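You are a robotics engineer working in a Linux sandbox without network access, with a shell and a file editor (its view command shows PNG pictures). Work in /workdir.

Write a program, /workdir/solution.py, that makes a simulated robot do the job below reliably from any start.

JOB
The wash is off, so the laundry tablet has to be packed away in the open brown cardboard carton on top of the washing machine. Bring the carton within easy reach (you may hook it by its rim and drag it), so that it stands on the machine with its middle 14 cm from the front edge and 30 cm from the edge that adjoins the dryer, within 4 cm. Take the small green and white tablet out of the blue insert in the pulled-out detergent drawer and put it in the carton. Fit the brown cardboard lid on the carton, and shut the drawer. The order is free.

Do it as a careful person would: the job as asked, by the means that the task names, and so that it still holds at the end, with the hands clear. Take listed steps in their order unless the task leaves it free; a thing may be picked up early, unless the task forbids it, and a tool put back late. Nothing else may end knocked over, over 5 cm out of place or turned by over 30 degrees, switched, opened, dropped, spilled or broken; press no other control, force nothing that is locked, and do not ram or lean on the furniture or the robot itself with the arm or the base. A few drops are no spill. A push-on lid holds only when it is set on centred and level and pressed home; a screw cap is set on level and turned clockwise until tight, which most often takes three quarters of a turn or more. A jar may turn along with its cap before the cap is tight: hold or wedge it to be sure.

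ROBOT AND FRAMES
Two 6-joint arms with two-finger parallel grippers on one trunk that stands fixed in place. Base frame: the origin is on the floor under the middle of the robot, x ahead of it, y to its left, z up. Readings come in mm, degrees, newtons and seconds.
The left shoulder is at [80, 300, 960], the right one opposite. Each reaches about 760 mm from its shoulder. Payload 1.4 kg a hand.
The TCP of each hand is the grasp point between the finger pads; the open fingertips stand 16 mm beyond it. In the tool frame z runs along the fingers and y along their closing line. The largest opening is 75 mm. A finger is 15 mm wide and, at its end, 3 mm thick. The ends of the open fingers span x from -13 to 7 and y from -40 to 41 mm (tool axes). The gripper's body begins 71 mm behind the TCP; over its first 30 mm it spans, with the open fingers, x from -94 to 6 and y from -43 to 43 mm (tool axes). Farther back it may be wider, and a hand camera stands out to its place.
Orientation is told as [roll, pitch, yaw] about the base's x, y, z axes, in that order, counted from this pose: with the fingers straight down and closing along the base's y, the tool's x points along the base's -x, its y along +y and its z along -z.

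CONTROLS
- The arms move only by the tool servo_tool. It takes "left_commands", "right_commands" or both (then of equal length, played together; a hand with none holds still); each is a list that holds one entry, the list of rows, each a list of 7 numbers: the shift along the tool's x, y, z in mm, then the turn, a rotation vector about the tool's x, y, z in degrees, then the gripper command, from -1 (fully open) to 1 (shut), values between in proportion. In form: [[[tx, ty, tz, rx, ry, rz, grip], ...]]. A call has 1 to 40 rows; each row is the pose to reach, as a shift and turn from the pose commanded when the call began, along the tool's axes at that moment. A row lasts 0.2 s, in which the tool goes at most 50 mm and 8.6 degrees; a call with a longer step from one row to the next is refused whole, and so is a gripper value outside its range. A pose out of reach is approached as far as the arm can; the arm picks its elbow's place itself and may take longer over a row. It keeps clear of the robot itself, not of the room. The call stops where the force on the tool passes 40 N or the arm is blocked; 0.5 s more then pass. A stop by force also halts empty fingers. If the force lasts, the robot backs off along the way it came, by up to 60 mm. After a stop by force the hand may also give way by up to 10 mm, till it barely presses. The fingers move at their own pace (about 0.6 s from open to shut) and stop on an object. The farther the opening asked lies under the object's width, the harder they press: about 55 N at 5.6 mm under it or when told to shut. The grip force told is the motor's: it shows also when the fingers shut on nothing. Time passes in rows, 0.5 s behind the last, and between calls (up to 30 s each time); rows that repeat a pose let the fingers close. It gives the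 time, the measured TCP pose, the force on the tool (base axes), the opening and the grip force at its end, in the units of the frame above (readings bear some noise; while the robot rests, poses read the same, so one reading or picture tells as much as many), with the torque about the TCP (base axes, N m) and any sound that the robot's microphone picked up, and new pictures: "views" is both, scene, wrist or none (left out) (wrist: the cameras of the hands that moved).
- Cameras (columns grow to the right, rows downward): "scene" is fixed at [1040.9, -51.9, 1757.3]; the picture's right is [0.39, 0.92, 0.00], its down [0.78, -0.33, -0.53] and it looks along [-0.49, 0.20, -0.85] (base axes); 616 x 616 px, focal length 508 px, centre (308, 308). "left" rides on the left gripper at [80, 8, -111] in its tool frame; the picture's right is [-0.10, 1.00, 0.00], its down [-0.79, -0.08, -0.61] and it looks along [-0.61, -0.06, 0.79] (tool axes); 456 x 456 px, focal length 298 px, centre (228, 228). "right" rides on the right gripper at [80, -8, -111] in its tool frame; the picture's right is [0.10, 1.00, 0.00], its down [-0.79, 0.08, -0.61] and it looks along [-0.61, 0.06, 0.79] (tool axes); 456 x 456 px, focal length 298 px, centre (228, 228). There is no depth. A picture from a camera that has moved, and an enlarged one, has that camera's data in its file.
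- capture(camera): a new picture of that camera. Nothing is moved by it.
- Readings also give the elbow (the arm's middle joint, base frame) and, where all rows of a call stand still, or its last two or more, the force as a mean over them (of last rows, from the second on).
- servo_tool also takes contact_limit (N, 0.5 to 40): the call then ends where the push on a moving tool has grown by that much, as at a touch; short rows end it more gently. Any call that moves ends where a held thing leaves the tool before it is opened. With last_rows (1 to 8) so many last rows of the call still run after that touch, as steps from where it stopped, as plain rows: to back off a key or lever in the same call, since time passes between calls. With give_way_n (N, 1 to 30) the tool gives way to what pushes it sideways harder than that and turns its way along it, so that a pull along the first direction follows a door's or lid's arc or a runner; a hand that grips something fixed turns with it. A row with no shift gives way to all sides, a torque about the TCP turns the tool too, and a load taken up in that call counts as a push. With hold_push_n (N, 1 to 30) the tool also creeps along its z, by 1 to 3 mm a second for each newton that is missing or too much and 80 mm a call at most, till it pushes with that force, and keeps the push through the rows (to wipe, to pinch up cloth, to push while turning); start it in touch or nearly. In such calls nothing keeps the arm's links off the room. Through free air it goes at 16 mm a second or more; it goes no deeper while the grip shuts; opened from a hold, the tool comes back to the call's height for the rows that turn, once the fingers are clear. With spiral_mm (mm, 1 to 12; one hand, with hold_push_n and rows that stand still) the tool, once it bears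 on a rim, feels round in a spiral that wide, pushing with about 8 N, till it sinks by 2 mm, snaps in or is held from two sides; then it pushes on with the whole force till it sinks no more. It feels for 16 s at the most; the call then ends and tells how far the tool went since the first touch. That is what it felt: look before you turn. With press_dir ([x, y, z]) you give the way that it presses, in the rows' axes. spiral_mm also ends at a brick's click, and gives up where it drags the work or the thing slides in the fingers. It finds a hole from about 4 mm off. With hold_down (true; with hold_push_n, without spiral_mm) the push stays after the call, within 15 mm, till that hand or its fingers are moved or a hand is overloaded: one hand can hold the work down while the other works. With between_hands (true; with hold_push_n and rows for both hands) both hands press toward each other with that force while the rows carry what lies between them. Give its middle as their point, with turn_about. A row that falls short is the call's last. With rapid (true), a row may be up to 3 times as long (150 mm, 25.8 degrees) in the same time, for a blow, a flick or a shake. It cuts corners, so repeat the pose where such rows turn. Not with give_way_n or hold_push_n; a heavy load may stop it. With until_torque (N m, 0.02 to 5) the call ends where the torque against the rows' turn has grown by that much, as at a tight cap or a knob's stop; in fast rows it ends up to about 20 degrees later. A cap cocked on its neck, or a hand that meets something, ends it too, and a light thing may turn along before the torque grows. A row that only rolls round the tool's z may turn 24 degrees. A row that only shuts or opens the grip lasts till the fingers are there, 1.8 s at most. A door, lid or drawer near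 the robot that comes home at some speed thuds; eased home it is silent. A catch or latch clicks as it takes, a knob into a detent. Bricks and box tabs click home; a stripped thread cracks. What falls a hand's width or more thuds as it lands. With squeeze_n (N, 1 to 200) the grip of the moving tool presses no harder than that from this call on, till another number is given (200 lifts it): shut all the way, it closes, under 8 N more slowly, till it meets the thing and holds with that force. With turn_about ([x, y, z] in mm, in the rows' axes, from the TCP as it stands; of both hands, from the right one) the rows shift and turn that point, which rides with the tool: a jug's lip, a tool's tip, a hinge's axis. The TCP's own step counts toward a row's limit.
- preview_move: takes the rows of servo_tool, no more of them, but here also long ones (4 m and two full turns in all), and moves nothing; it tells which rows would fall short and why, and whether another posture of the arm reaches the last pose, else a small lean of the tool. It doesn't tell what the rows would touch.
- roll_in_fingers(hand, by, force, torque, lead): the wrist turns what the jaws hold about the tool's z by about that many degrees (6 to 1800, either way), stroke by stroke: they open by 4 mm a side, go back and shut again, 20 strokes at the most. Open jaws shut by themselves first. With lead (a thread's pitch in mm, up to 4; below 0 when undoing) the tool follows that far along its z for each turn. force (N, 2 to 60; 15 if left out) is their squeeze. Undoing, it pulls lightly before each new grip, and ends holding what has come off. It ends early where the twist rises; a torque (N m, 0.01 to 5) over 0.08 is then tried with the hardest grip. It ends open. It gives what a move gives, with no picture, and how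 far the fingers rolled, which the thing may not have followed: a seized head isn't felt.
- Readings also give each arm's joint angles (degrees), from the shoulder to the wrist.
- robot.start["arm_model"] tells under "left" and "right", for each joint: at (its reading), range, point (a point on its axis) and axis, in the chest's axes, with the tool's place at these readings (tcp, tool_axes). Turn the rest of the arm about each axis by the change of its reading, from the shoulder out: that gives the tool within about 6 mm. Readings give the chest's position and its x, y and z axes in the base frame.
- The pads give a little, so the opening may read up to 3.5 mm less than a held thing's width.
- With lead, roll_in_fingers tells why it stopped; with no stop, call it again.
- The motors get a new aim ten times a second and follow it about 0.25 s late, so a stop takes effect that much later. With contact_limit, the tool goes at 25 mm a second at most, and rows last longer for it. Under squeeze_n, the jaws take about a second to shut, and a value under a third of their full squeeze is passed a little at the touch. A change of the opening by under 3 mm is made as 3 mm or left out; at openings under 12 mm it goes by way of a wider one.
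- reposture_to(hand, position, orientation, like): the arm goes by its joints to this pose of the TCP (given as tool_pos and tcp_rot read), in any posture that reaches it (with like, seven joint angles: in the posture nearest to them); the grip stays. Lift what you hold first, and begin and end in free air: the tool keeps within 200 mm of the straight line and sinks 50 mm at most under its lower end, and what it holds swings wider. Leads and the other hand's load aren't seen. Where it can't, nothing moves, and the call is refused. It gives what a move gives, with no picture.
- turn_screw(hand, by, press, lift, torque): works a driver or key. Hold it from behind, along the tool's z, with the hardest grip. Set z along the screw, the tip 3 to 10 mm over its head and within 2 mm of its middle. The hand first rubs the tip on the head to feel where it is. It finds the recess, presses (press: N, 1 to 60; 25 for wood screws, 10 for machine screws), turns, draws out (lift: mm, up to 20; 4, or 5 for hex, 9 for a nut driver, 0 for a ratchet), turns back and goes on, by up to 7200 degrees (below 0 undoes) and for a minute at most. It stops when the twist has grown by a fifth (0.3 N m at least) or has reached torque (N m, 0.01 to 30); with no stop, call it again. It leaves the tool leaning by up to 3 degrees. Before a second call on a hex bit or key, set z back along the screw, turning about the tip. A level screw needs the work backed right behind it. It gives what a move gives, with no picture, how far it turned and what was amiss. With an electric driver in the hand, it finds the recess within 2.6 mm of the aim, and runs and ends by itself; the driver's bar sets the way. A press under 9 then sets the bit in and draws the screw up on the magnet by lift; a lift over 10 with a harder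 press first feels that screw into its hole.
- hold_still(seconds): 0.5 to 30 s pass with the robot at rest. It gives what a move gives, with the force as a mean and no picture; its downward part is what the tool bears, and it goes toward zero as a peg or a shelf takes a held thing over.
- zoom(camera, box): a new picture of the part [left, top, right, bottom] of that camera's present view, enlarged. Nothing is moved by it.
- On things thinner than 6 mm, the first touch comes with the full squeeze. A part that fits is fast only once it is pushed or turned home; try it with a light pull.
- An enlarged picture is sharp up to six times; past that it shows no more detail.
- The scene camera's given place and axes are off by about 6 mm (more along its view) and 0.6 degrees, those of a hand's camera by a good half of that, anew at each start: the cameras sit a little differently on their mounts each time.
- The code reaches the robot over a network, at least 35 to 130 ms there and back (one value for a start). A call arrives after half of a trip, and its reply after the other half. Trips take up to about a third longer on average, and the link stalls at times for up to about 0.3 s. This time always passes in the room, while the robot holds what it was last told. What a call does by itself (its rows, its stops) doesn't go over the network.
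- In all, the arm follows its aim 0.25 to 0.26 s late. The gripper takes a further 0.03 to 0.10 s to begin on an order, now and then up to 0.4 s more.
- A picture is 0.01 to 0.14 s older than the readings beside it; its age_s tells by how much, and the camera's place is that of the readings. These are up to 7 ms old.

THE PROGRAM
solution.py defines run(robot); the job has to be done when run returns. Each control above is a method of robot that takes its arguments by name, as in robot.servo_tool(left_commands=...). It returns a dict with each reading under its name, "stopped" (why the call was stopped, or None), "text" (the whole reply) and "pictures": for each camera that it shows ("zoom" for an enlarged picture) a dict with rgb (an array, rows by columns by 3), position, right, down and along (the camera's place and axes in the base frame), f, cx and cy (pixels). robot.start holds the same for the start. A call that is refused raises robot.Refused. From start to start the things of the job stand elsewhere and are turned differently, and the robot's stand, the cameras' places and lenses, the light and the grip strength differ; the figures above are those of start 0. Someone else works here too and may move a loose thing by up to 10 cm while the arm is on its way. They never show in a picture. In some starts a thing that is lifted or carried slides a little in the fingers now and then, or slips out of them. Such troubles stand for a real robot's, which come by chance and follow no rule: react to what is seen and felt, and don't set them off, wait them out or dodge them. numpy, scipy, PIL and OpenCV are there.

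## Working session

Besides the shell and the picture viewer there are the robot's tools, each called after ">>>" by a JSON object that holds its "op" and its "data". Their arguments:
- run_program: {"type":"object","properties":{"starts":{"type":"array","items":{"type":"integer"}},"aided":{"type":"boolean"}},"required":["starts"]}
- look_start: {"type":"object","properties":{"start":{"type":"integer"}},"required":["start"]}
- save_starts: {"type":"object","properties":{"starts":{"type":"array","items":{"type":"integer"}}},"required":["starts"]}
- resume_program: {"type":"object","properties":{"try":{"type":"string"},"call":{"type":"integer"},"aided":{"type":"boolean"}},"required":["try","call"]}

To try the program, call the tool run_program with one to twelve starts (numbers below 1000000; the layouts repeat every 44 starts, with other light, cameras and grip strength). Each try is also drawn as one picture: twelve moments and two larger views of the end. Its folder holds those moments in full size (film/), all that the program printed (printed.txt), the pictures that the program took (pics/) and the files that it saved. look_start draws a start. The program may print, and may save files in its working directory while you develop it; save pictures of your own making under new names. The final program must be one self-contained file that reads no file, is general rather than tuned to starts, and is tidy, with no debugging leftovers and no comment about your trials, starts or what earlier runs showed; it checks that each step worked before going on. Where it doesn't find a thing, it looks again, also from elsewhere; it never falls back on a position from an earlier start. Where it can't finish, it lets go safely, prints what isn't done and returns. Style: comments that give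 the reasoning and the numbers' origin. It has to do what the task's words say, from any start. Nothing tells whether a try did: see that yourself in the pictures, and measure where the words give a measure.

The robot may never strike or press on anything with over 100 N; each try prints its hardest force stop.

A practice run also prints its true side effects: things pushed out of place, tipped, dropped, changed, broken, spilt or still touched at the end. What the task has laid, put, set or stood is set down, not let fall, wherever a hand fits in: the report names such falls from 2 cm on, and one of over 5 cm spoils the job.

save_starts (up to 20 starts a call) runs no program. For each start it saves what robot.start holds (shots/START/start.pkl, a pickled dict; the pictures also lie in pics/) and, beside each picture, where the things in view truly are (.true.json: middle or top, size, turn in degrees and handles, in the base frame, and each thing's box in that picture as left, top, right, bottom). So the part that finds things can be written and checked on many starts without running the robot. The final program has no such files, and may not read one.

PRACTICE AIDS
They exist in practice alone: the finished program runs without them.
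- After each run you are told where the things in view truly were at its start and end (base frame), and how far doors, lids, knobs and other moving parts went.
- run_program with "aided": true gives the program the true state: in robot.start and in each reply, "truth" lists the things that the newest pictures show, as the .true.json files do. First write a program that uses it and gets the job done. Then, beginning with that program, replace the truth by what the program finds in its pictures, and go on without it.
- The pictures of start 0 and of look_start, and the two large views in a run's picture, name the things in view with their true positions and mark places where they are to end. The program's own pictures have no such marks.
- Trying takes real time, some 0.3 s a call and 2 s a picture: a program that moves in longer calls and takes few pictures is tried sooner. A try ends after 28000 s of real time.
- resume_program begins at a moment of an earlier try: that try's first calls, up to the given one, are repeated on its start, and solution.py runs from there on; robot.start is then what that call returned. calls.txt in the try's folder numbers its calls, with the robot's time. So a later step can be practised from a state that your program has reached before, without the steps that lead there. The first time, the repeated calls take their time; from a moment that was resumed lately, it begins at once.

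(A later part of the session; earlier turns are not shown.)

```bash
cd /workdir; cat src/50_scene.py
```

```text
# ---------------------------------------------------------------- what stands where

FLAT_SPREAD = (8, 8, 1.5, 0.3, 0.3, 4)      # how far off a thing on the machine's top may be
SLID_SPREAD = (12, 12, 1.5, 0.3, 0.3, 7)    # one that has just been slid
INSERT_SPREAD = (8, 8, 0.3, 0.1, 0.1, 4)    # the insert, which lies loose in the drawer
FREE_SPREAD = (9, 9, 9, 4, 4, 4)            # one on the carton
HELD_SPREAD = (8, 8, 8, 6, 6, 4)            # one in the hand, about its grasp
ARM_SPREAD = (8, 8, 8, 2.5, 2.5, 2.5)       # and the hand itself, from where it is read
SURE = 0.75                                 # share of the edges in sight that a true fit has


def levelled(pose, size):
    return standing(*pose[:2, 3], TOP + size[2] / 2, yaw_of(pose))


def displacement(a, b):
    """How far a box's corner has gone at the most between two poses."""
    return norm(placed(a, corners(LID)) - placed(b, corners(LID))).max()


class Scene:
    """Finds the things and keeps their poses in the base frame."""

    def __init__(self, link, arms):
        self.link, self.arms = link, arms
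        self.camera_error, self.mounts = np.zeros(6), {}
        self.picture = self.overview = self.white = None
        self.machine = self.carton = self.lid = self.soap = self.insert = self.tablet = None
        self.drawer_out, self.packed = DRAWER_TRAVEL, False

    # -- pictures

    def view(self, picture):
        view = View(picture, self.camera_error, self.white)
        for arm in self.arms.values():
            view.hide_balls(*arm.balls())
        return view

    def wide_view(self):
        self.picture = self.link.call("capture", camera="scene")["pictures"]["scene"]
        self.overview = self.view(self.picture)
        return self.overview

    def close_view(self, point, radius):
        """An enlarged picture of what lies within a radius of a point."""
        whole = self.overview
        size = whole.cover.shape[0]
        side = int(np.clip(2 * radius * whole.focal / whole.depth(point), size / 6, size))
        left, top = (int(np.clip(c - side / 2, 0, size - side)) for c in whole.pixels(point))
        reply = self.link.call("zoom", camera="scene", box=[left, top, left + side, top + side])
        return self.view(reply["pictures"]["zoom"])

    def hand_view(self, arm):
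        """The first picture, taken with the fingers open and empty, tells how the camera sits."""
        view = View(self.link.call("capture", camera=arm.hand)["pictures"][arm.hand])
        if arm.hand not in self.mounts:
            self.mounts[arm.hand] = find_mount(view, arm.pose, arm.opening)
        view.camera = arm.pose @ self.mounts[arm.hand]
        balls = hand_balls(arm.opening)
        view.hide_balls(placed(arm.pose, balls[:, :3]), balls[:, 3] - 3)
        return view

    def hidden(self, centres, radii, points):
        """The share of the points that balls (..., n, 3) hide from the scene camera."""
        rays = points - self.overview.eye
        lengths = norm(rays)
        centres = centres - self.overview.eye
        along = centres @ np.swapaxes(rays / lengths[..., None], -1, -2)
        covers = (norm(centres)[..., None] ** 2 - along ** 2 < (radii[:, None] + 6) ** 2)
        return (covers & (along < lengths[..., None, :])).any(-2).mean(-1)

    # -- finding

    def find_box(self, view, size, beside=(), hiding=()):
        """A box that stands on the machine beside others, and maybe behind some; or None."""
        others = [*beside, *hiding]
        fits = []
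        for strict in (1.0, 0.6, 0.35):
            fits += [fit_box(view, pose, size, FLAT_SPREAD, others)
                     for pose in search_box(view, self.machine, size, others, strict)]
            fits = [(pose, support, share) for pose, support, share in fits
                    if share > 0.3 and all(footprint_gap(pose, size, *box) > -12 for box in beside)]
            pose, support, _ = max(fits, key=lambda fit: fit[1] * fit[2] ** 0.3, default=(None, 0, 0))
            if support >= SURE:
                return pose
        # A third of the first box's outline may be lost against the other one, tan on tan.
        return pose if support >= SURE - 0.17 and not others else None

    def locate(self):
        """Finds the machine and trues the camera; tells whether that worked."""
        self.camera_error = np.zeros(6)
        view = self.wide_view()
        machine = find_machine(view)
        if machine is None:
            return False
        self.machine = machine
        x, y = combinations(np.linspace(LEFT + 20, RIGHT - 20, 30), np.linspace(FRONT + 40, BACK - 20, 30))
        spots = view.pixels(placed(machine, np.stack([x, y, 0 * x + TOP], -1)))
        colours = np.stack([sample(np.float32(self.picture["rgb"][..., i]), spots) for i in range(3)], -1)
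        self.white = np.median(colours[sample(view.bright, spots) > 0.8], 0)
        view, boxes = self.view(self.picture), []
        for size in (CARTON, LID):
            pose = self.find_box(view, size, boxes)
            if pose is not None:
                spot = view.on_level(view.pixels(pose[:3, 3]), TOP + size[2] / 2)
                boxes.append((standing(*spot, yaw_of(pose)), size))
        self.camera_error, self.machine = calibrate(view, machine, boxes)
        self.overview = self.view(self.picture)
        self.insert = self.machine @ shift(z=INSERT_RIM - INSERT[2] / 2)
        return True

    def sight_boxes(self):
        """Carton and lid, anywhere on the machine's top; None for one that isn't found."""
        carton = self.find_box(self.overview, CARTON)
        return carton, self.find_box(self.overview, LID, [] if carton is None else [(carton, CARTON)])

    def sight_soap(self):
        """Notes the soap, to keep clear of it; out of sight, it stays where it was seen."""
        for patch in blobs(cv2.GaussianBlur(self.overview.lime, (0, 0), 1.5) > 0.09):
            spots = self.overview.on_level(patch, TOP + 0.7 * SOAP[2])
            (x, y), (length, width), yaw = cv2.minAreaRect(np.float32(spots[:, :2]))
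            if 1200 < length * width < 12000 and self.inset(np.array([x, y, TOP])) > -100:
                self.soap = standing(x, y, TOP + SOAP[2] / 2, yaw), np.array([length, width, SOAP[2]])
                break

    def survey(self):
        """Finds the things in the whole picture and measures them in enlarged ones."""
        self.wide_view()
        self.sight_soap()
        # What held before is tried first, since a shut carton may pass for an open one.
        attempts = (self.find_covered, self.find_apart) if self.covered else (self.find_apart, self.find_covered)
        if not any(attempt() for attempt in attempts):
            raise Unseen("the carton and the lid aren't both to be seen")

    def find_apart(self):
        """Measures carton and lid where each stands on the machine; tells whether they do."""
        rough_carton, rough_lid = self.sight_boxes()
        if rough_carton is None or rough_lid is None:
            return False
        carton = self.measure(rough_carton, CARTON, FLAT_SPREAD, [(rough_lid, LID)])
        lid = self.measure(rough_lid, LID, FLAT_SPREAD, [(rough_carton, CARTON)])
        if lid is None:                     # it may have tipped over an edge
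            lid = self.measure(rough_lid, LID, FREE_SPREAD, [(rough_carton, CARTON)])
        if carton is None or lid is None:
            return False
        self.carton, self.lid = levelled(carton, CARTON), levelled(lid, LID)
        return True

    def find_covered(self):
        guesses = search_box(self.overview, self.machine, CARTON, strict=0.6)[:2]
        return self.measure_covered(guesses + ([] if self.carton is None else [self.carton]))

    def measure_covered(self, guesses):
        """Measures a lid on the carton, seated or askew, and the carton by what shows below it."""
        if not guesses:
            return False
        view = self.close_view(guesses[0][:3, 3] + [0, 0, 20], 195)
        lid = self.fit_on_top(view, guesses)
        if lid is None:
            return False
        carton, support, _ = max((fit_box(view, guess, CARTON, FLAT_SPREAD, [(lid, LID)])
                                  for guess in [*guesses, levelled(lid, CARTON)]), key=lambda fit: fit[1])
        if support >= SURE - 0.15:
            self.carton, self.lid = levelled(carton, CARTON), lid
        return support >= SURE - 0.15

    def fit_on_top(self, view, cartons):
        """The lid's pose, tried from all the ways it may lie on a carton that stands about there."""
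        ways = np.stack(combinations((0, -1, 1), (0, -1, 1), (0,)), -1)
        starts = [*askew(SKIRT * ways, 17 * ways), *askew(SKIRT * ways[1:], 40 * ways[1:]), shift(z=SKIRT) @ SEAT]
        fits = [fit_box(view, carton @ start, LID, FREE_SPREAD, behind=[(carton, CARTON)])
                for carton in cartons for start in starts]
        x, y = combinations(*(np.linspace(-0.42, 0.42, 12) * side for side in LID[:2]))
        for lid, support, _ in sorted(fits, key=lambda fit: -fit[1]):
            # An open carton has nearly the outline of a shut one, but a dark inside.
            spots = placed(lid, np.stack([x, y, 0 * x + LID[2] / 2], -1))
            face = sample(view.bright, view.pixels(spots[view.shows(spots)]))
            if support >= SURE and len(face) and np.percentile(face, 10) > 0.7 * np.percentile(face, 90):
                return lid
        return None

    @property
    def covered(self):
        return self.lid is not None and self.lid[2, 3] > RIM - 2 * LID[2]

    def low_sides(self):
        """The carton's sides toward which the lid slopes; a skirt on the rim makes 7 degrees or more."""
        normal = (inverse(self.carton) @ self.lid)[:3, 2]
        return [np.sign(normal[i]) * np.eye(3)[i] for i in (0, 1) if abs(normal[i]) > np.sin(np.radians(3.3))]

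    @property
    def seated(self):
        return self.covered and not self.low_sides() and self.lid[2, 3] < (self.carton @ SEAT)[2, 3] + SKIRT / 2

    def measure(self, guess, size, spread, others=(), behind=()):
        """A box's pose from an enlarged picture: None if it isn't there, the guess if it is hidden."""
        pose, support, share = fit_box(self.close_view(guess[:3, 3], 165), guess, size, spread, others, behind)
        if share < 0.15:
            return guess
        return pose if support >= SURE - 0.05 else None

    def measure_held(self, tool, held, **around):
        """The lid in a hand that holds it about so; its skirt's foot and top edge are easily mixed up."""
        guess = tool @ held
        pose, support = fit_box_loosely(self.close_view(guess[:3, 3], 165), guess, LID, HELD_SPREAD,
                                        inverse(held)[:3, 3], np.outer((0, -12, 12), (0, 0, 1)), **around)
        if support < SURE - 0.05:
            raise Setback("the lid isn't to be seen in the hand")
        return pose

    def shape(self, thing):
        """A thing as a box to be fitted: its pose, its size, its outline's look, and what may lie behind."""
        if thing == "tablet":               # its green half, less the round edges, is bluer than its ground
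            return self.tablet @ shift(z=TABLET[2] / 4), TABLET * [1, 1, 0.5] - 1.2, BLUE_EDGE, []
        return {"carton": (self.carton, CARTON, TAN_EDGE, [(self.lid, LID)]),
                "lid": (self.lid, LID, TAN_EDGE, [(self.carton, CARTON)]),
                "insert": (self.insert, INSERT, BLUE_EDGE, []),
                "drawer": (*self.drawer_blocks(self.drawer_out)[0], BRIGHT_EDGE, [])}[thing]

    def hand_error(self, arm, view, thing, point):
        """How far beside a point on a thing the hand has to aim to meet it; also trues the view.

        The hand's camera shares the error of the arm's readings, up to 20 mm at the fingertips, so
        it sees the thing where the readings have to go.  An unsure fit gives no correction.
        """
        pose, size, look, behind = self.shape(thing)
        pivot = placed(inverse(pose) @ arm.pose, [[0, 0, -HAND_LENGTH / 2]])[0]
        steps = 11 * np.array([(0, 0), (1, 0), (-1, 0), (0, 1), (0, -1)]) @ view.camera[:3, :2].T
        # The lid has a dark seam just under its top edge, so only its outline is trusted.
        seen, support = fit_box_loosely(view, pose, size, ARM_SPREAD, pivot, steps,
                                        look=look, behind=behind, creases=thing != "lid")
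        error = seen @ inverse(pose) if support > 0.5 else np.eye(4)
        print("fix", thing, round(support, 2), (placed(seen @ inverse(pose), [point])[0] - point).round())
        view.camera = inverse(error) @ view.camera
        return placed(error, [point])[0] - point

    def stands_still(self, thing):
        """Someone else works here, so carton and lid are looked at again just before they are touched."""
        if thing not in ("carton", "lid"):
            return True
        pose, size, _, near = self.shape(thing)
        now = self.measure(pose, size, FLAT_SPREAD, *(((), near) if self.covered else (near, ())))
        return now is not None and displacement(now, pose) < 12

    def find_carton(self, lid=None):
        """Finds the carton anew while a hand is at work, maybe with the lid in it."""
        lid = [(self.lid if lid is None else lid, LID)]
        found = self.find_box(self.wide_view(), CARTON, hiding=lid)
        found = None if found is None else self.measure(found, CARTON, FLAT_SPREAD, lid)
        if found is None:
            raise Unseen("the carton isn't to be seen any more")
        self.carton = levelled(found, CARTON)

    def follow_lid(self, step):
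        """Measures the lid after a finger has slid by that step on it; tells whether it was found."""
        if self.covered:
            return self.measure_covered([moved(share * step) @ self.carton for share in (0.7, 1, 0.3)])
        self.lid = moved(0.95 * step) @ self.lid
        now = self.measure(self.lid, LID, SLID_SPREAD, [(self.carton, CARTON)])
        if now is not None:
            self.lid = levelled(now, LID)
        return now is not None

    def sight_tablet(self, view, least=0.25):
        """The tablet's pose, on whatever it lies on, if a patch matches it that well."""
        green, blue = (cv2.GaussianBlur(image / (view.bright + 0.15), (0, 0), 1.5) for image in (view.green, view.blue))
        surfaces = ((TOP + LID[2], self.on_lid), (TOP, self.on_top), (INSERT_FLOOR, self.in_drawer))
        fits = [fit_tablet(view, patch, floor) for patch in blobs(green > 0.17) for floor, holds in surfaces
                if holds(view.on_level(patch.mean(0), floor + TABLET[2]) - [0, 0, TABLET[2]])]
        if not (self.packed or any(match > least for _, match in fits)):
            # Fallen back upside down, it shows as white in the blue, where no rim or panel is in the way.
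            inside = view.outline(self.insert @ shift(z=INSERT[2] / 2), (INSERT - 16) * [1, 1, 0]) & (view.cover > 1e5)
            for pose, size in (self.drawer_blocks(self.drawer_out)[0], self.body):
                inside &= ~view.outline(pose, size + 8)
            fits = [fit_tablet(view, patch, INSERT_FLOOR) for patch in blobs(inside & (blue < 0.12))]
            fits = [(pose @ turn("x", 180), match) for pose, match in fits if match > 0.25]
        pose, match = max(fits, key=lambda fit: fit[1], default=(None, 0))
        return pose if match > least else None

    def find_tablet(self):
        """Looks all over the machine, then closely; a tablet out of sight stays where it was seen."""
        seen = self.sight_tablet(self.overview)
        if seen is not None or not self.packed:
            view = self.close_view((self.insert if seen is None else seen)[:3, 3], 100)
            closer = self.sight_tablet(view)
            seen = seen if closer is None else closer
            panel = self.drawer_blocks(self.drawer_out)[0]
            insert, support, _ = fit_box(view, self.insert, INSERT, INSERT_SPREAD, [panel], look=BLUE_EDGE)
            if support >= SURE - 0.15:      # its round corners bear nothing out
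                self.insert = standing(*insert[:2, 3], self.insert[2, 3], yaw_of(insert))
        self.note_tablet(seen)

    def check_drawer(self):
        """A drawer whose blue insert still shows isn't shut."""
        y = np.arange(-INSERT_HALF, FRONT, 5.0)
        spots = placed(self.machine, np.stack([0 * y, y, 0 * y + INSERT_RIM], -1))
        blue = sample(cv2.GaussianBlur(self.overview.blue, (0, 0), 1.5), self.overview.pixels(spots)) > 0.09
        if blue.sum() > 2:
            self.drawer_out = max(self.drawer_out, DRAWER_TRAVEL - INSERT_HALF - y[blue].min())

    def note_tablet(self, seen):
        if seen is not None:
            self.tablet = seen
            self.packed = (np.abs((inverse(self.carton) @ seen)[:3, 3]) < CARTON / 2).all()

    # -- places

    def local(self, points):
        return placed(inverse(self.machine), np.reshape(points, (-1, 3))).reshape(np.shape(points))

    def inset(self, points):
        """How far points lie within the machine's flat top, seen from above."""
        x, y = np.moveaxis(self.local(points)[..., :2], -1, 0)
        return np.min([x - LEFT, RIGHT - x, y - SHOULDER, BACK - y], 0)

    def on_top(self, point):
        return self.inset(point) > 0

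    def on_lid(self, point):
        return self.lid is not None and distance_to([(self.lid, LID)], point[None])[0] < 3

    def in_drawer(self, point):
        x, y, _ = self.local(point)
        return abs(x) < PANEL_HALF and PANEL_FACE < y < FRONT

    def footing(self, poses, size, load=(0.0, 0.0)):
        """How far an upright box may be out of place before a load on it tips it off the top.

        The load must lie within the part of the outline that the top bears.  That part shrinks at
        a stroke when a side slips over an edge, so it is tried on smaller tops too.
        """
        run = np.linspace(-0.5, 0.5, 25)
        ring = np.array([p for t in run for p in ((t, -0.5, 0), (t, 0.5, 0), (-0.5, t, 0), (0.5, t, 0))]) * size
        ways = np.radians(np.arange(0, 360, 7.5))
        reach = np.float32((ring[:, :2] - load) @ np.array([np.cos(ways), np.sin(ways)]))
        inset = self.inset(placed(poses, ring))[..., None]
        return np.min([less + np.maximum(np.where(inset > less, reach, -100).max(-2).min(-1), 0)
                       for less in (0, 8, 16, 24)], 0)

    def way(self, start, end, size, other):
        """Poses that take a box over the top past another and the small things, straight or in a bow."""
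        loose = self.tablet is not None and not self.packed and self.tablet[2, 3] < TOP + TABLET[2]
        tablet = (self.tablet, TABLET) if loose and self.on_top(self.tablet[:3, 3]) else None
        run = np.linspace(0, 1, 11)
        step = end[:3, 3] - start[:3, 3]
        aside = np.cross([0, 0, 1], step) / max(norm(step), 1)
        yaws = yaw_of(start) + run * wrapped(yaw_of(end) - yaw_of(start))
        for bow in (0, 35, -35, 70, -70, 120, -120):
            spots = start[:3, 3] + np.outer(run, step) + np.outer(4 * bow * run * (1 - run), aside)
            poses = standing(*spots.T, yaws)
            margins = [WALL - 10 - self.local(placed(poses, corners(size)))[..., 1].max(-1)]
            margins += [footprint_gap(poses, size, *box) - spare
                        for box, spare in ((other, 10), (self.soap, 18), (tablet, 35)) if box is not None]
            if all((margin >= min(0, margin[0] - 2)).all() for margin in margins):
                footing = self.footing(poses, size)
                if footing.min() >= min(30, footing[0] - 2, footing[-1] - 2):
                    return poses
        return None

    def off_goal(self, poses):
        return norm(self.local(poses[..., :3, 3])[..., :2] - GOAL)

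    @property
    def stage(self):
        """Where the open carton is to stand.  Fitting the lid pushes it on by about 14 mm, and a
        shut carton is far easier pushed than pulled, so this is short of the goal."""
        goal = placed(self.machine, [[*GOAL, TOP]])[0]
        toward = min((arm_base(hand) - goal for hand in HANDS), key=norm) * [1, 1, 0]
        return goal + 14 * toward / norm(toward)

    def off_stage(self, poses):
        return norm(poses[..., :2, 3] - self.stage[:2])

    def beyond_goal(self, poses):
        """How far a thing would have to be pulled toward the robot."""
        goal = placed(self.machine, [[*GOAL, TOP]])[0]
        return (poses[..., :3, 3] - goal) @ (goal - self.stage) / norm(goal - self.stage)

    @property
    def body(self):
        return block((LEFT, FRONT, 0), (RIGHT, BACK, TOP), self.machine)

    def drawer_blocks(self, out):
        """The drawer's panel first, then its handle, tray and insert."""
        frame = self.machine @ shift(y=DRAWER_TRAVEL - out)
        parts = [block((-PANEL_HALF, PANEL_FACE, 740), (PANEL_HALF, PANEL_FACE + 13, PANEL_TOP), frame),
                 block((-43, PANEL_FACE - 32, 768), (43, PANEL_FACE, 782), frame)]
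        if out > 10:
            parts += [block((-80, PANEL_FACE, 720), (80, FRONT, INSERT_FLOOR - 2), frame),
                      *hollow(frame @ inverse(self.machine) @ self.insert, INSERT, 3)[:4]]
        return parts

    def blocks(self, arm, carton=True, lid=True, drawer=True):
        """All that an arm has to keep clear of."""
        other = next(a for a in self.arms.values() if a is not arm)
        base, shoulder = arm_base(arm.hand), arm_base(other.hand)
        found = [self.body,
                 block((RIGHT, FRONT - 25, 0), (RIGHT + 620, BACK, TOP), self.machine),     # dryer
                 block((100, FRONT - 30, 0), (RIGHT, FRONT, 803), self.machine),            # dial, keys, door
                 # With the fingertips truly in place, the wrist may still be 20 mm from where it is read.
                 block((-2000, WALL - 20, 0), (2000, WALL + 500, 2500), self.machine),
                 block(BEAM[0] - 12, BEAM[1] + 12),         # the robot itself keeps this far from it
                 block((-75, -30, 850), (-15, 30, 2000)),
                 block(base - [35, 35, 100], base + [35, 35, 20]),
                 block(shoulder - [60, 60, 100], shoulder + [80, 60, 110]),
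                 *other.hull()]
        if self.soap is not None:
            found.append(self.soap)
        if drawer:
            found += self.drawer_blocks(self.drawer_out)
        if carton and self.carton is not None:
            found += hollow(self.carton, CARTON, CARD)
        if lid and self.lid is not None:
            found.append((self.lid, LID))
        return found
```

```bash
cd /workdir; cat src/60_plan.py
```

```text
# ---------------------------------------------------------------- planning

# A plan for one hand: its cost, the arm, and the tool's poses in their order.
Plan = namedtuple("Plan", "cost arm poses")
NO_PLAN = Plan(np.inf, None, None)

WALL_GAP = 50.0                             # opening round the carton's wall: 24 mm a side
LID_GAP = 62.0                              # and round the lid's edge: 18 mm a side
LID_BITE = 19.0                             # how far the fingertips reach in under and over the lid
OVERHANG = 30.0                             # of the lid as it is laid on: the finger stays outside
NUDGE_GAP = 16.0                            # two tips, one over the other, can't both miss a skirt
STAND_OFF = 16.0                            # the fingertips may truly be this far ahead of their reading
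NEAR_GOAL, GOOD_ENOUGH = 25.0, 32.0         # the rest of the 40 mm is for the errors of measuring
NEAR_STAGE = 17.0
ROOMY = 16.0                                # a plan that costs less has about half its margins to spare


def cheapest(arm, paths, cost):
    if not cost.size:
        return NO_PLAN
    best = np.unravel_index(np.argmin(cost), cost.shape)
    return Plan(cost[best], arm, paths[best])


def cheapest_few(cost, most=None):
    """The places of the finite costs, the cheapest first."""
    return np.argsort(cost)[:np.isfinite(cost).sum()][:most]


def best_of(plans):
    return min(plans, key=lambda plan: plan.cost, default=NO_PLAN)


def backed(tools, back, up):
    return shift(z=up) @ tools @ shift(z=-back)


def tip_at(spots, axes, inset=0.0):
    """Tool poses that put the point inset mm behind the fingertips on the spots."""
    return moved(spots) @ axes @ shift(z=inset - TIP)


def off_axis(tools, point):
    """Degrees between a point and the axis of the hand's camera."""
    sight = placed(inverse(tools @ HAND_CAMERA), [point])[..., 0, :]
    return np.degrees(np.arccos(sight[..., 2] / norm(sight)))


def wall_grasps():
    """Pinches of the carton's walls in its frame, the TCP 13 mm under the rim, and their costs."""
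    side, along, slant, roll = combinations((0, 90, 180, 270), np.linspace(-1, 1, 9), np.arange(21, 160, 6), (0, 180))
    length, width = (np.where(side % 180, CARTON[1 - i], CARTON[i]) / 2 for i in (0, 1))
    grasps = (turn("z", side) @ shift(along * (length - 24), width - CARD / 2, CARTON[2] / 2 - 13)
              @ pointing(0, slant, roll))
    room = hand_room(grasps, hollow(np.eye(4), CARTON, CARD), WALL_GAP)
    cost = tight(room - 6, 12) + 2 * along ** 2 + np.abs(slant - 90) / 25
    return grasps[np.isfinite(cost)], cost[np.isfinite(cost)]


def lid_grasps():
    """Pinches of the lid's edge in its frame: the grasps, the way out through that edge, and costs."""
    edge, along, slant, roll = combinations((0, 90, 180, 270), (-1, -0.7, -0.35, 0, 0.35, 0.7, 1),
                                            np.arange(-45, 46, 15), (-90, 90))
    depth, length = (np.where(edge % 180, LID[1 - i], LID[i]) / 2 for i in (0, 1))
    frame = turn("z", edge)
    grasps = frame @ shift(depth, along * (length - 14)) @ pointing(180 + slant, 0, roll) @ shift(z=LID_BITE - TIP)
    out = frame[:, :3, 0].round()
    room = hand_room(askew(0 * out, OVERHANG * out) @ grasps, hollow(np.eye(4), CARTON, CARD), WIDEST)
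    cost = (tight(room - 5, 6) + tight(hand_room(grasps, [(np.eye(4), LID)], LID[2], FINGERS) - 12, 10)
            + (slant / 20) ** 2 + 2 * along ** 2 + 8 * along ** 4)
    good = np.isfinite(cost)
    return grasps[good], out[good], cost[good]


def lid_fittings(out):
    """The four ways (..., 4, stages, 4, 4) to lay on the lid held toward out, in the carton's frame.

    It leans to one side by more than the skirt's height and comes down 14 mm beyond that wall.
    It is drawn 8 mm past the touch, which pulls the carton square, and levelled while the pull
    goes on, so that the other skirt passes its wall.  The far skirt lies on the rim throughout.
    """
    lean, beyond, lift = np.array([(25, 14, 50), (25, 14, 7), (25, -8, 7), (0, -22, 1)]).T[..., None]
    out = out[..., None, None, :] * np.array([1, 1, -1, -1])[:, None, None]
    side = np.cross([0, 0, 1], out) * np.array([1, -1, 1, -1])[:, None, None]
    lids = askew(10 * out + lean * side, OVERHANG * out + beyond * side)
    return shift(z=lift[:, 0]) @ lids @ turn("z", np.array([[0], [0], [180], [180]]))


class Planner:
    """Searches hand poses and places for the things.  It moves nothing."""

    def __init__(self, scene, arms):
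        self.scene, self.arms = scene, list(arms.values())
        self.wall_grasps, self.lid_grasps = wall_grasps(), lid_grasps()

    def on_machine(self, x, y, height, yaw):
        """Upright poses at places in the machine's frame; the yaw counts in the base frame."""
        x, y = np.broadcast_arrays(x, y)
        return standing(*placed(self.scene.machine, np.stack([x, y, 0 * x + height], -1)).T, yaw)

    def rest(self, arm):
        """Folded poses clear of the work, those first that hide the least of it from the camera."""
        scene = self.scene
        swing, shoulder, elbow = combinations(np.arange(-100, 101, 20.0), (-50, -30, -10), (105, 130))
        joints = np.stack([swing, shoulder, elbow, 0 * swing + 70, 0 * swing, 0 * swing], -1)
        x, y, z = combinations(np.linspace(LEFT - 40, RIGHT - 40, 9), np.linspace(-40, BACK - 20, 9), (TOP - 40, RIM))
        work = placed(scene.machine, np.stack([x, y, z], -1))
        centres, radii = arm_balls(arm.hand, joints, WIDEST)
        # The other arm needs the room over the top and along its edges, up to a carried lid's height.
        room = block((LEFT - 80, -40, TOP - 40), (RIGHT, BACK - 100, RIM + 150), scene.machine)
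        apart = (distance_to([room], centres) - radii).min(-1)
        cost = (200 * scene.hidden(centres, radii, work) + np.abs(swing) / 25 + np.maximum(80 - apart, 0) / 8
                + tight(arm.clearance(joints, scene.blocks(arm), WIDEST) - 25, 30) + tight(joint_slack(joints), 30))
        return arm_frames(arm.hand, joints[cheapest_few(cost)])[3]

    # -- sliding and dragging

    def slide(self, way):
        """A shut fingertip on the lid, which is to go a way: its poses from pressing to lifting."""
        scene = self.scene
        x, y = combinations(np.linspace(-1, 1, 5) * (LID[0] / 2 - 22), np.linspace(-1, 1, 5) * (LID[1] / 2 - 20))
        borne = np.array([scene.footing(way[[0, len(way) // 2, -1]], LID, load).min() for load in zip(x, y)])
        spots, cost = np.stack([x, y, 0 * x + LID[2] / 2], -1), np.hypot(x, y) / 12 + tight(borne - 15, 25)
        if scene.covered and len(way) > 1:
            # Friction alone hardly moves the shut carton, so the tip had best hang over its trailing edge.
            back = (inverse(way[-1]) @ way[0])[:3, 3] * [1, 1, 0]
            rays = placed(turn("z", np.arange(-30, 31, 10)), [back / norm(back)])[:, 0]
            reach = np.abs(rays / (LID / 2 + 13))
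            square = np.abs(back / norm(back))[np.argmax(reach, -1)]
            spots = np.vstack([spots, rays / reach.max(-1)[:, None] + [0, 0, LID[2] / 2 - 5]])
            cost = np.append(cost + 100, np.abs(np.arange(-30, 31, 10)) / 4 + tight(square - 0.6, 0.4))
        spot, aside, dip, roll = combinations(cheapest_few(cost), (-25, 0, 25), (78, 65, 52, 40, 31, 24), (0, 90, -90))
        spots = np.swapaxes(placed(way, spots[spot]), 0, 1)
        cost = cost[spot] + ((78 - dip) / 14) ** 2 + np.abs(aside) / 25 + np.abs(roll) / 45
        plans = []
        for arm in self.arms:
            heading = bearing(arm.hand, spots[:, len(way) // 2]) + aside
            touch = tip_at(spots, pointing(heading, dip, roll)[:, None])
            paths = np.concatenate([shift(z=40) @ touch[:, :1], touch, shift(z=30) @ touch[:, -1:]], 1)
            bent = tip_at(spots[:, 0], pointing(heading, dip - 6, roll))        # the wrist gives as it presses
            above = hand_room(bent, [(way[0], LID)], 0, FINGER_ENDS)
            blocks = scene.blocks(arm, lid=False, carton=not scene.covered)
            plans.append(cheapest(arm, paths, cost + tight(above - 3, 10)
                                  + arm.rate(paths, blocks, 0, 12, skip=FINGER_ENDS)))
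        return best_of(plans)

    def drag(self, way):
        """A pinch of the carton's wall that takes it a way: its poses from above it to above it."""
        grasps, cost = self.wall_grasps
        held = way @ grasps[:, None]
        paths = np.concatenate([backed(held[:, :1], 40, 35), held, backed(held[:, -1:], 40, 35)], 1)
        return best_of(cheapest(arm, paths, cost + arm.rate(paths, self.scene.blocks(arm, carton=False), WALL_GAP, 12))
                       for arm in self.arms)

    # -- the tablet

    def peek(self, point):
        """A pose from which a hand's camera looks down on a point, as steeply as the arm allows."""
        plans = []
        for arm in self.arms:
            back, aside, height, dip, roll = combinations(np.arange(0, 201, 40), (-60, 0, 60), (170, 230, 290),
                                                          np.arange(30, 121, 15), (0, 60, -60, 100, -100))
            frame = moved(point) @ turn("z", bearing(arm.hand, point))
            tools = frame @ shift(-back, aside, height) @ pointing(0, dip, roll) @ moved(-HAND_CAMERA[:3, 3])
            low = placed(inverse(tools @ HAND_CAMERA), [point])[:, 0, 1] > 0        # where the fingers are in the way
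            cost = (40 * np.hypot(back, aside) / height + tight(27 - off_axis(tools, point), 12)
                    + height / 100 + 20 * low)
            tools, cost = tools[np.isfinite(cost), None], cost[np.isfinite(cost)]
            plans.append(cheapest(arm, tools, cost + arm.rate(tools, self.scene.blocks(arm), WIDEST, 25)))
        return best_of(plans)

    def pick_tablet(self, arm, tablet):
        """Above the tablet and round it, the tips 2 mm over the floor; with the width taken and the play."""
        scene = self.scene
        way, skew, dip, lean = combinations((0, 90, 180, 270), (-24, -12, 0, 12, 24),
                                            np.arange(40, 115, 6), (-12, 0, 12))
        size = np.abs(turn("z", -yaw_of(tablet)) @ tablet)[:3, :3] @ TABLET         # as it lies
        floor = tablet[2, 3] - size[2] / 2
        grasps = tip_at([*tablet[:2, 3], floor + 9], pointing(yaw_of(tablet) + way + skew, dip) @ turn("x", lean), 7)
        paths = np.stack([backed(grasps, 30, 35), backed(grasps, 12, 14), grasps], 1)
        cost = (skew / 12) ** 2 + (lean / 6) ** 2 + ((dip - 90) / 20) ** 2
        # The floor that the tablet lies on is meant to be neared, so the blocks end below it.
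        blocks = [(pose @ shift(z=-12) if abs(pose[2, 3] + size[2] / 2 - floor) < 4 else pose, size)
                  for pose, size in scene.blocks(arm)]
        options = []
        for across, play in itertools.product((0, 1), (26, 20, 15)):
            chosen = way % 180 == 90 * (1 - across)
            rating = arm.rate(paths[chosen], blocks, size[across] + play, 2) + (26 - play) ** 2 / 20
            options.append((cheapest(arm, paths[chosen], cost[chosen] + rating), size[across], play))
        return min(options, key=lambda option: option[0].cost)

    def put_tablet(self, arm, carton, gap, margin=0.0):
        """From above the rim down to the carton's floor.  Far out the hand has to come in flatter."""
        walls = hollow(carton, CARTON, CARD)[:4]
        x, y, aside, dip, roll = combinations(np.linspace(-60, 60, 7), np.linspace(-26, 26, 5), np.linspace(-30, 30, 5),
                                              (46, 52, 58, 65, 74, 84), np.linspace(-90, 90, 9))
        spots = placed(carton, np.stack([x, y, 0 * x + CARD + 18 - CARTON[2] / 2], -1))
        frames = moved(spots) @ turn("z", bearing(arm.hand, spots) + aside)
        ends = frames @ pointing(0, dip, roll) @ shift(z=7 - TIP)
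        cost = arm.rate(ends[:, None], [], gap, 0, margin) + np.hypot(x, y) / 30 + np.abs(roll) / 45
        able = np.isfinite(cost)
        cost[able] += tight(hand_room(ends[able], walls, gap) - 8 - margin, 15)
        i, back, flatter = combinations(cheapest_few(cost, 40), (0, 25, 50), (0, 12, 24, 36))
        up = np.linspace(1, 0, 5)[:, None]
        paths = np.swapaxes(frames[i] @ shift(-back * up, 0, 114 * up) @ pointing(0, dip[i] - flatter * up, roll[i])
                            @ shift(z=7 - TIP), 0, 1)
        cost = (cost[i] / 2 + flatter / 14 + tight(hand_room(paths, walls, gap).min(-1) - 8 - margin, 15)
                + arm.rate(paths, self.scene.blocks(arm, carton=False), gap, 10, margin, FINGER_ENDS))
        return cheapest(arm, paths, cost)

    def relay_tablet(self, pick, gap, other):
        """From above down to a free place on the machine's top where the other hand can take it."""
        scene, arm = self.scene, pick.arm
        x, y, yaw = combinations(np.arange(LEFT + 45, RIGHT - 40, 25), np.arange(SHOULDER + 45, 400, 25),
                                 np.arange(0, 360, 20))
        places = self.on_machine(x, y, TOP + TABLET[2] / 2, yaw)
        things = [(scene.carton, CARTON), (scene.lid, LID)] + [scene.soap] * (scene.soap is not None)
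        cost = (tight(distance_to(things, places[:, :3, 3]) - 45, 40)
                + tight(640 - norm(places[:, :2, 3] - arm_base(other.hand)[:2]), 250))
        places, cost = places[np.isfinite(cost)], cost[np.isfinite(cost)]
        paths = shift(z=np.array([55, 25, 3])) @ (places @ inverse(scene.tablet) @ pick.poses[-1])[:, None]
        cost += arm.rate(paths, scene.blocks(arm), gap, 10, skip=FINGERS)
        for i in cheapest_few(cost, 30):
            if self.pick_tablet(other, places[i])[0].cost < 25:
                return paths[i]
        return None

    def packing_way(self, pickers, relay=None):
        """A way for the carton to a place near its goal where the tablet can be set down in it."""
        scene = self.scene
        stage = scene.local(scene.stage)
        x, y, twist = combinations(stage[0] + np.arange(-224, 161, 32), stage[1] + np.arange(-64, 241, 32),
                                   (0, -30, 30, -60, 60))
        places = self.on_machine(x, y, TOP + CARTON[2] / 2, yaw_of(scene.carton) + twist)
        reach = np.min([norm(places[:, :2, 3] - arm_base(arm.hand)[:2]) for arm, _ in pickers], 0)
        cost = (np.minimum(scene.off_stage(places), 60) / 6 + scene.off_stage(places) / 60 + np.abs(twist) / 15
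                + norm(places[:, :2, 3] - scene.carton[:2, 3]) / 60 + tight(640 - reach, 90)
                + tight(scene.footing(places, CARTON) - 40, 20)
                + tight(footprint_gap(places, CARTON, scene.lid, LID) - 15, 15))
        if relay is not None:
            cost += tight(footprint_gap(places, CARTON, relay[-1], 0 * TABLET) - 55, 20)
        for i in cheapest_few(cost, 200):
            way = scene.way(scene.carton, places[i], CARTON, (scene.lid, LID))
            puts = (self.put_tablet(arm, places[i], gap, 3).cost < ROOMY + 4 for arm, gap in pickers)
            if way is not None and any(puts) and np.isfinite(self.drag(way[:6]).cost):
                return way
        return None

    def clearing_way(self):
        """A way for the lid to the machine's front left, where it leaves the carton room."""
        scene = self.scene
        x, y = combinations(np.arange(-60, 41, 20.0), np.arange(170, 300, 20.0))
        places = self.on_machine(x, y, TOP + LID[2] / 2, yaw_of(scene.lid))
        cost = x / 4 + y / 8 + tight(scene.footing(places, LID) - 35, 20)
        for i in cheapest_few(cost):
            if norm(places[i, :2, 3] - scene.lid[:2, 3]) < 30:
                break
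            way = scene.way(scene.lid, places[i], LID, (scene.carton, CARTON))
            if way is not None and np.isfinite(self.slide(way[:6]).cost):
                return way
        return None

    # -- the drawer

    def push_drawer(self):
        """A shut fingertip on the panel, beside or over the handle: before it, on it, and home."""
        scene = self.scene
        spot, aside, dip, roll = combinations(range(3), range(-70, 71, 10), range(0, 71, 10), range(-90, 91, 30))
        x, z = np.array([(-64, 790), (0, 801), (64, 790)])[spot].T
        axes = pointing(90 + aside, dip, roll)
        home = scene.machine @ tip_at(np.stack([x, 0 * x + PANEL_FACE + DRAWER_TRAVEL, z], -1), axes)
        back = np.array([scene.drawer_out + 30, scene.drawer_out, scene.drawer_out / 2, 0])
        paths = moved(-back[:, None] * scene.machine[:3, 1]) @ home[:, None]
        # A push across the fingers bends the soft wrist, so they should point along the runners.
        cost = 40 * (1 - axes[:, 1, 2]) + np.abs(x) / 40 + np.abs(roll) / 90
        cost += tight(hand_room(home, scene.drawer_blocks(0)[1:], 0) - 3, 8)
        cost += tight(hand_room(home, [scene.body], 0, FINGER_ENDS) - 6, 15)
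        paths, cost = paths[np.isfinite(cost)], cost[np.isfinite(cost)]
        ratings = [arm.rate(paths, scene.blocks(arm, drawer=False), 0, 6, skip=FINGER_ENDS) for arm in self.arms]
        return best_of(cheapest(arm, paths, cost + rating) for arm, rating in zip(self.arms, ratings))

    # -- the lid

    def lid_picks(self, arm, lids, margin):
        """For each place of the lid and each grasp: the poses to look from, before it, on it and lifted,
        and a cost.  Till the hand's camera has looked, the lower finger stays above the machine."""
        grasps, _, cost = self.lid_grasps
        dips = np.array([3.0, 12.0])
        tools = shift(z=3) @ lids[:, None, None] @ grasps[:, None] @ turn("x", np.outer(grasps[:, 2, 1], dips))
        paths = np.stack([backed(tools, 50, 50), backed(tools, 45, 0), tools, backed(tools, 0, 85)], -3)
        rating = np.full(tools.shape[:3], np.inf)
        over = self.scene.inset((tools @ shift(z=TIP))[..., :3, 3]) < -8
        blocks = self.scene.blocks(arm, lid=False, carton=False)
        rating[over] = 2 * arm.rate(paths[over], blocks, LID_GAP, 3 + margin, margin)
        # The robot refuses to near its beam, and the hand's error may add 20 mm toward that.
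        rating += dips / 4 + 2 * tight(hand_room(paths[..., 1:3, :, :], [block(*BEAM)], LID_GAP).min(-1) - 25, 30)
        best = np.argmin(rating, -1)
        return np.take_along_axis(paths, best[..., None, None, None, None], 2)[:, :, 0], rating.min(-1) + cost

    def nudge(self, carton, lid, out, length):
        """Fingertips that push the lid's skirt on one side in by a length: clear of it, close, and done."""
        along, aside, dip, roll = combinations((-0.25, 0, 0.25), np.arange(-165, 181, 15),
                                               (4, 12, 22, 34, 48, 62, 76), (-90, 90))
        cost = 60 * along ** 2 + (dip / 28) ** 2
        # A lid that is turned on the carton is pushed toward the end that stands out.
        along = np.clip(along - 0.15 * wrapped(yaw_of(lid) - yaw_of(carton), 180), -0.7, 0.7)
        inward = -carton[:3, :3] @ out
        lid = lid @ turn("z", 180 * (lid[:3, 0] @ carton[:3, 0] < 0))
        spots = placed(lid, (out + along[:, None] * np.cross([0, 0, 1], out)) * LID / 2)
        axes = pointing(np.degrees(np.arctan2(inward[1], inward[0])) + aside, dip, roll)
        # Fingers that come from the side or from above touch with their flanks.
        askance = 1 - axes[:, :3, 2] @ inward
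        touch = tip_at(spots - np.outer(10 * np.minimum(askance, 1), inward), axes)
        paths = moved(np.outer((-2 * STAND_OFF, -STAND_OFF, length), inward)) @ touch[:, None]
        cost += 12 * askance + tight(1.35 - askance, 0.3) + 15 * (off_axis(paths[:, 0], lid[:3, 3]) > 60)
        cost += tight(hand_room(touch, [(lid, LID), (carton, CARTON)], NUDGE_GAP, FINGER_ENDS) - 5, 10)
        paths, cost = paths[np.isfinite(cost)], cost[np.isfinite(cost)]
        return best_of(cheapest(arm, paths, cost + arm.rate(paths, self.scene.blocks(arm, carton=False, lid=False),
                                                            NUDGE_GAP, 14)) for arm in self.arms)

    def seating_way(self, sides):
        """A way for the lid, still askew and taking the carton along, to where a low side can be reached."""
        scene = self.scene
        x, y = combinations(np.arange(-20, 280, 30.0), np.arange(160, 470, 30.0))
        places = self.on_machine(x, y, TOP + CARTON[2] / 2, yaw_of(scene.carton))
        on_carton, steps = inverse(scene.carton) @ scene.lid, (inverse(scene.carton) @ places)[:, :3, 3]
        # Moved toward a low side, the lid would slide off.
        cost = (norm(steps) / 20 + tight(scene.footing(places, CARTON) - 45, 20)
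                + tight(0.3 * norm(steps) - (steps @ np.transpose(sides)).max(-1), 1))
        for i in cheapest_few(cost):
            cost[i] += min(self.nudge(places[i], places[i] @ on_carton, side, 20).cost for side in sides)
        ways = (scene.way(scene.carton, places[i], CARTON, None) for i in cheapest_few(cost))
        return next((way @ on_carton for way in ways if way is not None), None)

    def lay_lid(self, arm, grasp, carton):
        """The lid's poses while it is laid on, so that it can be pushed home; None if there are none."""
        grasps, outs, _ = self.lid_grasps
        best, least = None, np.inf
        for lids in carton @ lid_fittings(outs[grasp]):
            cost = arm.rate((lids @ grasps[grasp])[None], self.scene.blocks(arm, carton=False, lid=False), LID[2], 6)[0]
            if cost < least:
                # The lid overhangs toward out, and at first also toward the side that it leans to.
                first, last = (inverse(carton) @ lids[[0, -1]])[:, :3, 3] * [1, 1, 0]
                side = ((first - last) / norm(first - last)).round()
                out = np.cross([0, 0, 1], side) * np.sign(np.cross([0, 0, 1], side) @ last)
                after = carton @ moved(-18 * side - 8 * out)
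                home, spare = (self.nudge(after, after @ askew(SKIRT * way, OVERHANG * way), way, OVERHANG).cost
                               for way in (out, side))
                cost += home + min(spare / 2, 8) + self.scene.off_goal(after) / 4
            if cost < least:
                best, least = lids, cost
        return best

    def yielding_way(self, lid):
        """A way for the carton to the nearest place where it lets the lid pass to a pose."""
        scene = self.scene
        passage = scene.way(scene.lid, lid, LID, None)
        if passage is None:
            return None
        x, y = combinations(np.arange(100, 361, 20.0), np.arange(160, 461, 20.0))
        places = self.on_machine(x, y, TOP + CARTON[2] / 2, yaw_of(scene.carton))
        cost = (norm(places[:, :2, 3] - scene.carton[:2, 3]) / 10 + tight(scene.footing(places, CARTON) - 40, 10)
                + tight(footprint_gap(passage[:, None], LID, places, CARTON).min(0) - 20, 15))
        ways = (scene.way(scene.carton, places[i], CARTON, (scene.lid, LID)) for i in cheapest_few(cost, 25))
        return next((way for way in ways if way is not None and np.isfinite(self.drag(way).cost)), None)

    def lid_plans(self):
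        """Where lid and carton should stand for one grasp to take the lid up and put it on.

        Yields the pick and the two places, the cheapest first; a place is None where the thing
        can stay.  Places yet to be reached get wider margins, since they are reached only roughly.
        """
        scene = self.scene
        grasps, outs, _ = self.lid_grasps
        x, y = np.hstack([combinations(np.arange(-50, 151, 20.0), np.arange(124, 185, 10.0)),
                          combinations(np.arange(-77, -20, 10.0), np.arange(190, 460, 30.0))])
        lids = self.on_machine(x, y, TOP + LID[2] / 2, yaw_of(scene.lid))
        # A slide of a few mm would be lost in the arm's softness.
        worthwhile = (scene.footing(lids, LID) >= 23) & (norm(lids[:, :2, 3] - scene.lid[:2, 3]) > 15)
        lids = np.concatenate([[scene.lid], lids[worthwhile]])
        lid_cost = 20 + norm(lids[:, :2, 3] - scene.lid[:2, 3]) / 60 + tight(scene.footing(lids, LID) - 21, 20)
        lid_cost += [25 * (scene.way(scene.lid, lid, LID, (scene.carton, CARTON)) is None) for lid in lids]
        lid_cost[0] = tight(scene.footing(scene.lid, LID) - 4, 1)
        # Failing all places at the stage, the lid is put on elsewhere and the shut carton moved.
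        stage = scene.stage
        ring = [(0, 0), *itertools.product((10, 28, 56, 90, 130), range(0, 360, 60))]
        spot, twist = combinations(range(len(ring)), np.arange(-90, 90, 15.0))
        radius, way = np.array(ring)[spot].T
        spots = (moved(stage) @ turn("z", yaw_of(scene.machine) + way) @ shift(radius, 0, CARTON[2] / 2))[:, :3, 3]
        cartons = np.concatenate([[scene.carton], standing(*spots.T, yaw_of(scene.carton) + twist)])
        off = scene.off_stage(cartons)
        carton_cost = (np.append(0, 20 + np.abs(twist) / 8) + off / 4 + 45 * (off > NEAR_STAGE)
                       + np.maximum(scene.beyond_goal(cartons), 0) + tight(scene.footing(cartons, CARTON) - 40, 10))
        apart = footprint_gap(lids[:, None], LID, cartons, CARTON) - 12
        apart[0, 0] += 8
        base = lid_cost[:, None] + carton_cost + tight(apart, 10)

        options = []
        for arm in self.arms:
            picks, pick_cost = (np.concatenate(parts) for parts in
                                zip(self.lid_picks(arm, lids[:1], 0), self.lid_picks(arm, lids[1:], 4)))
            useful = cheapest_few(pick_cost.min(0), 70)
            if not len(useful):
                continue
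            fittings = lid_fittings(outs[useful])[:, :, (0, 1, 3)]
            paths = cartons[:, None, None, None] @ fittings @ grasps[useful, None, None]
            slack = np.append(0, np.full(len(cartons) - 1, 6))[:, None, None]
            fit_cost = arm.rate(paths, [scene.body], LID[2], 8, slack).min(-1)
            total = pick_cost[:, None, useful] + fit_cost
            for i, j in np.argwhere(np.isfinite(base + total.min(-1))):
                g = useful[np.argmin(total[i, j])]
                options.append((Plan(base[i, j] + total[i, j].min(), arm, picks[i, g]), g, i, j))
        for pick, g, i, j in sorted(options, key=lambda option: option[0].cost):
            yield pick, g, lids[i] if i else None, cartons[j] if j else None
```

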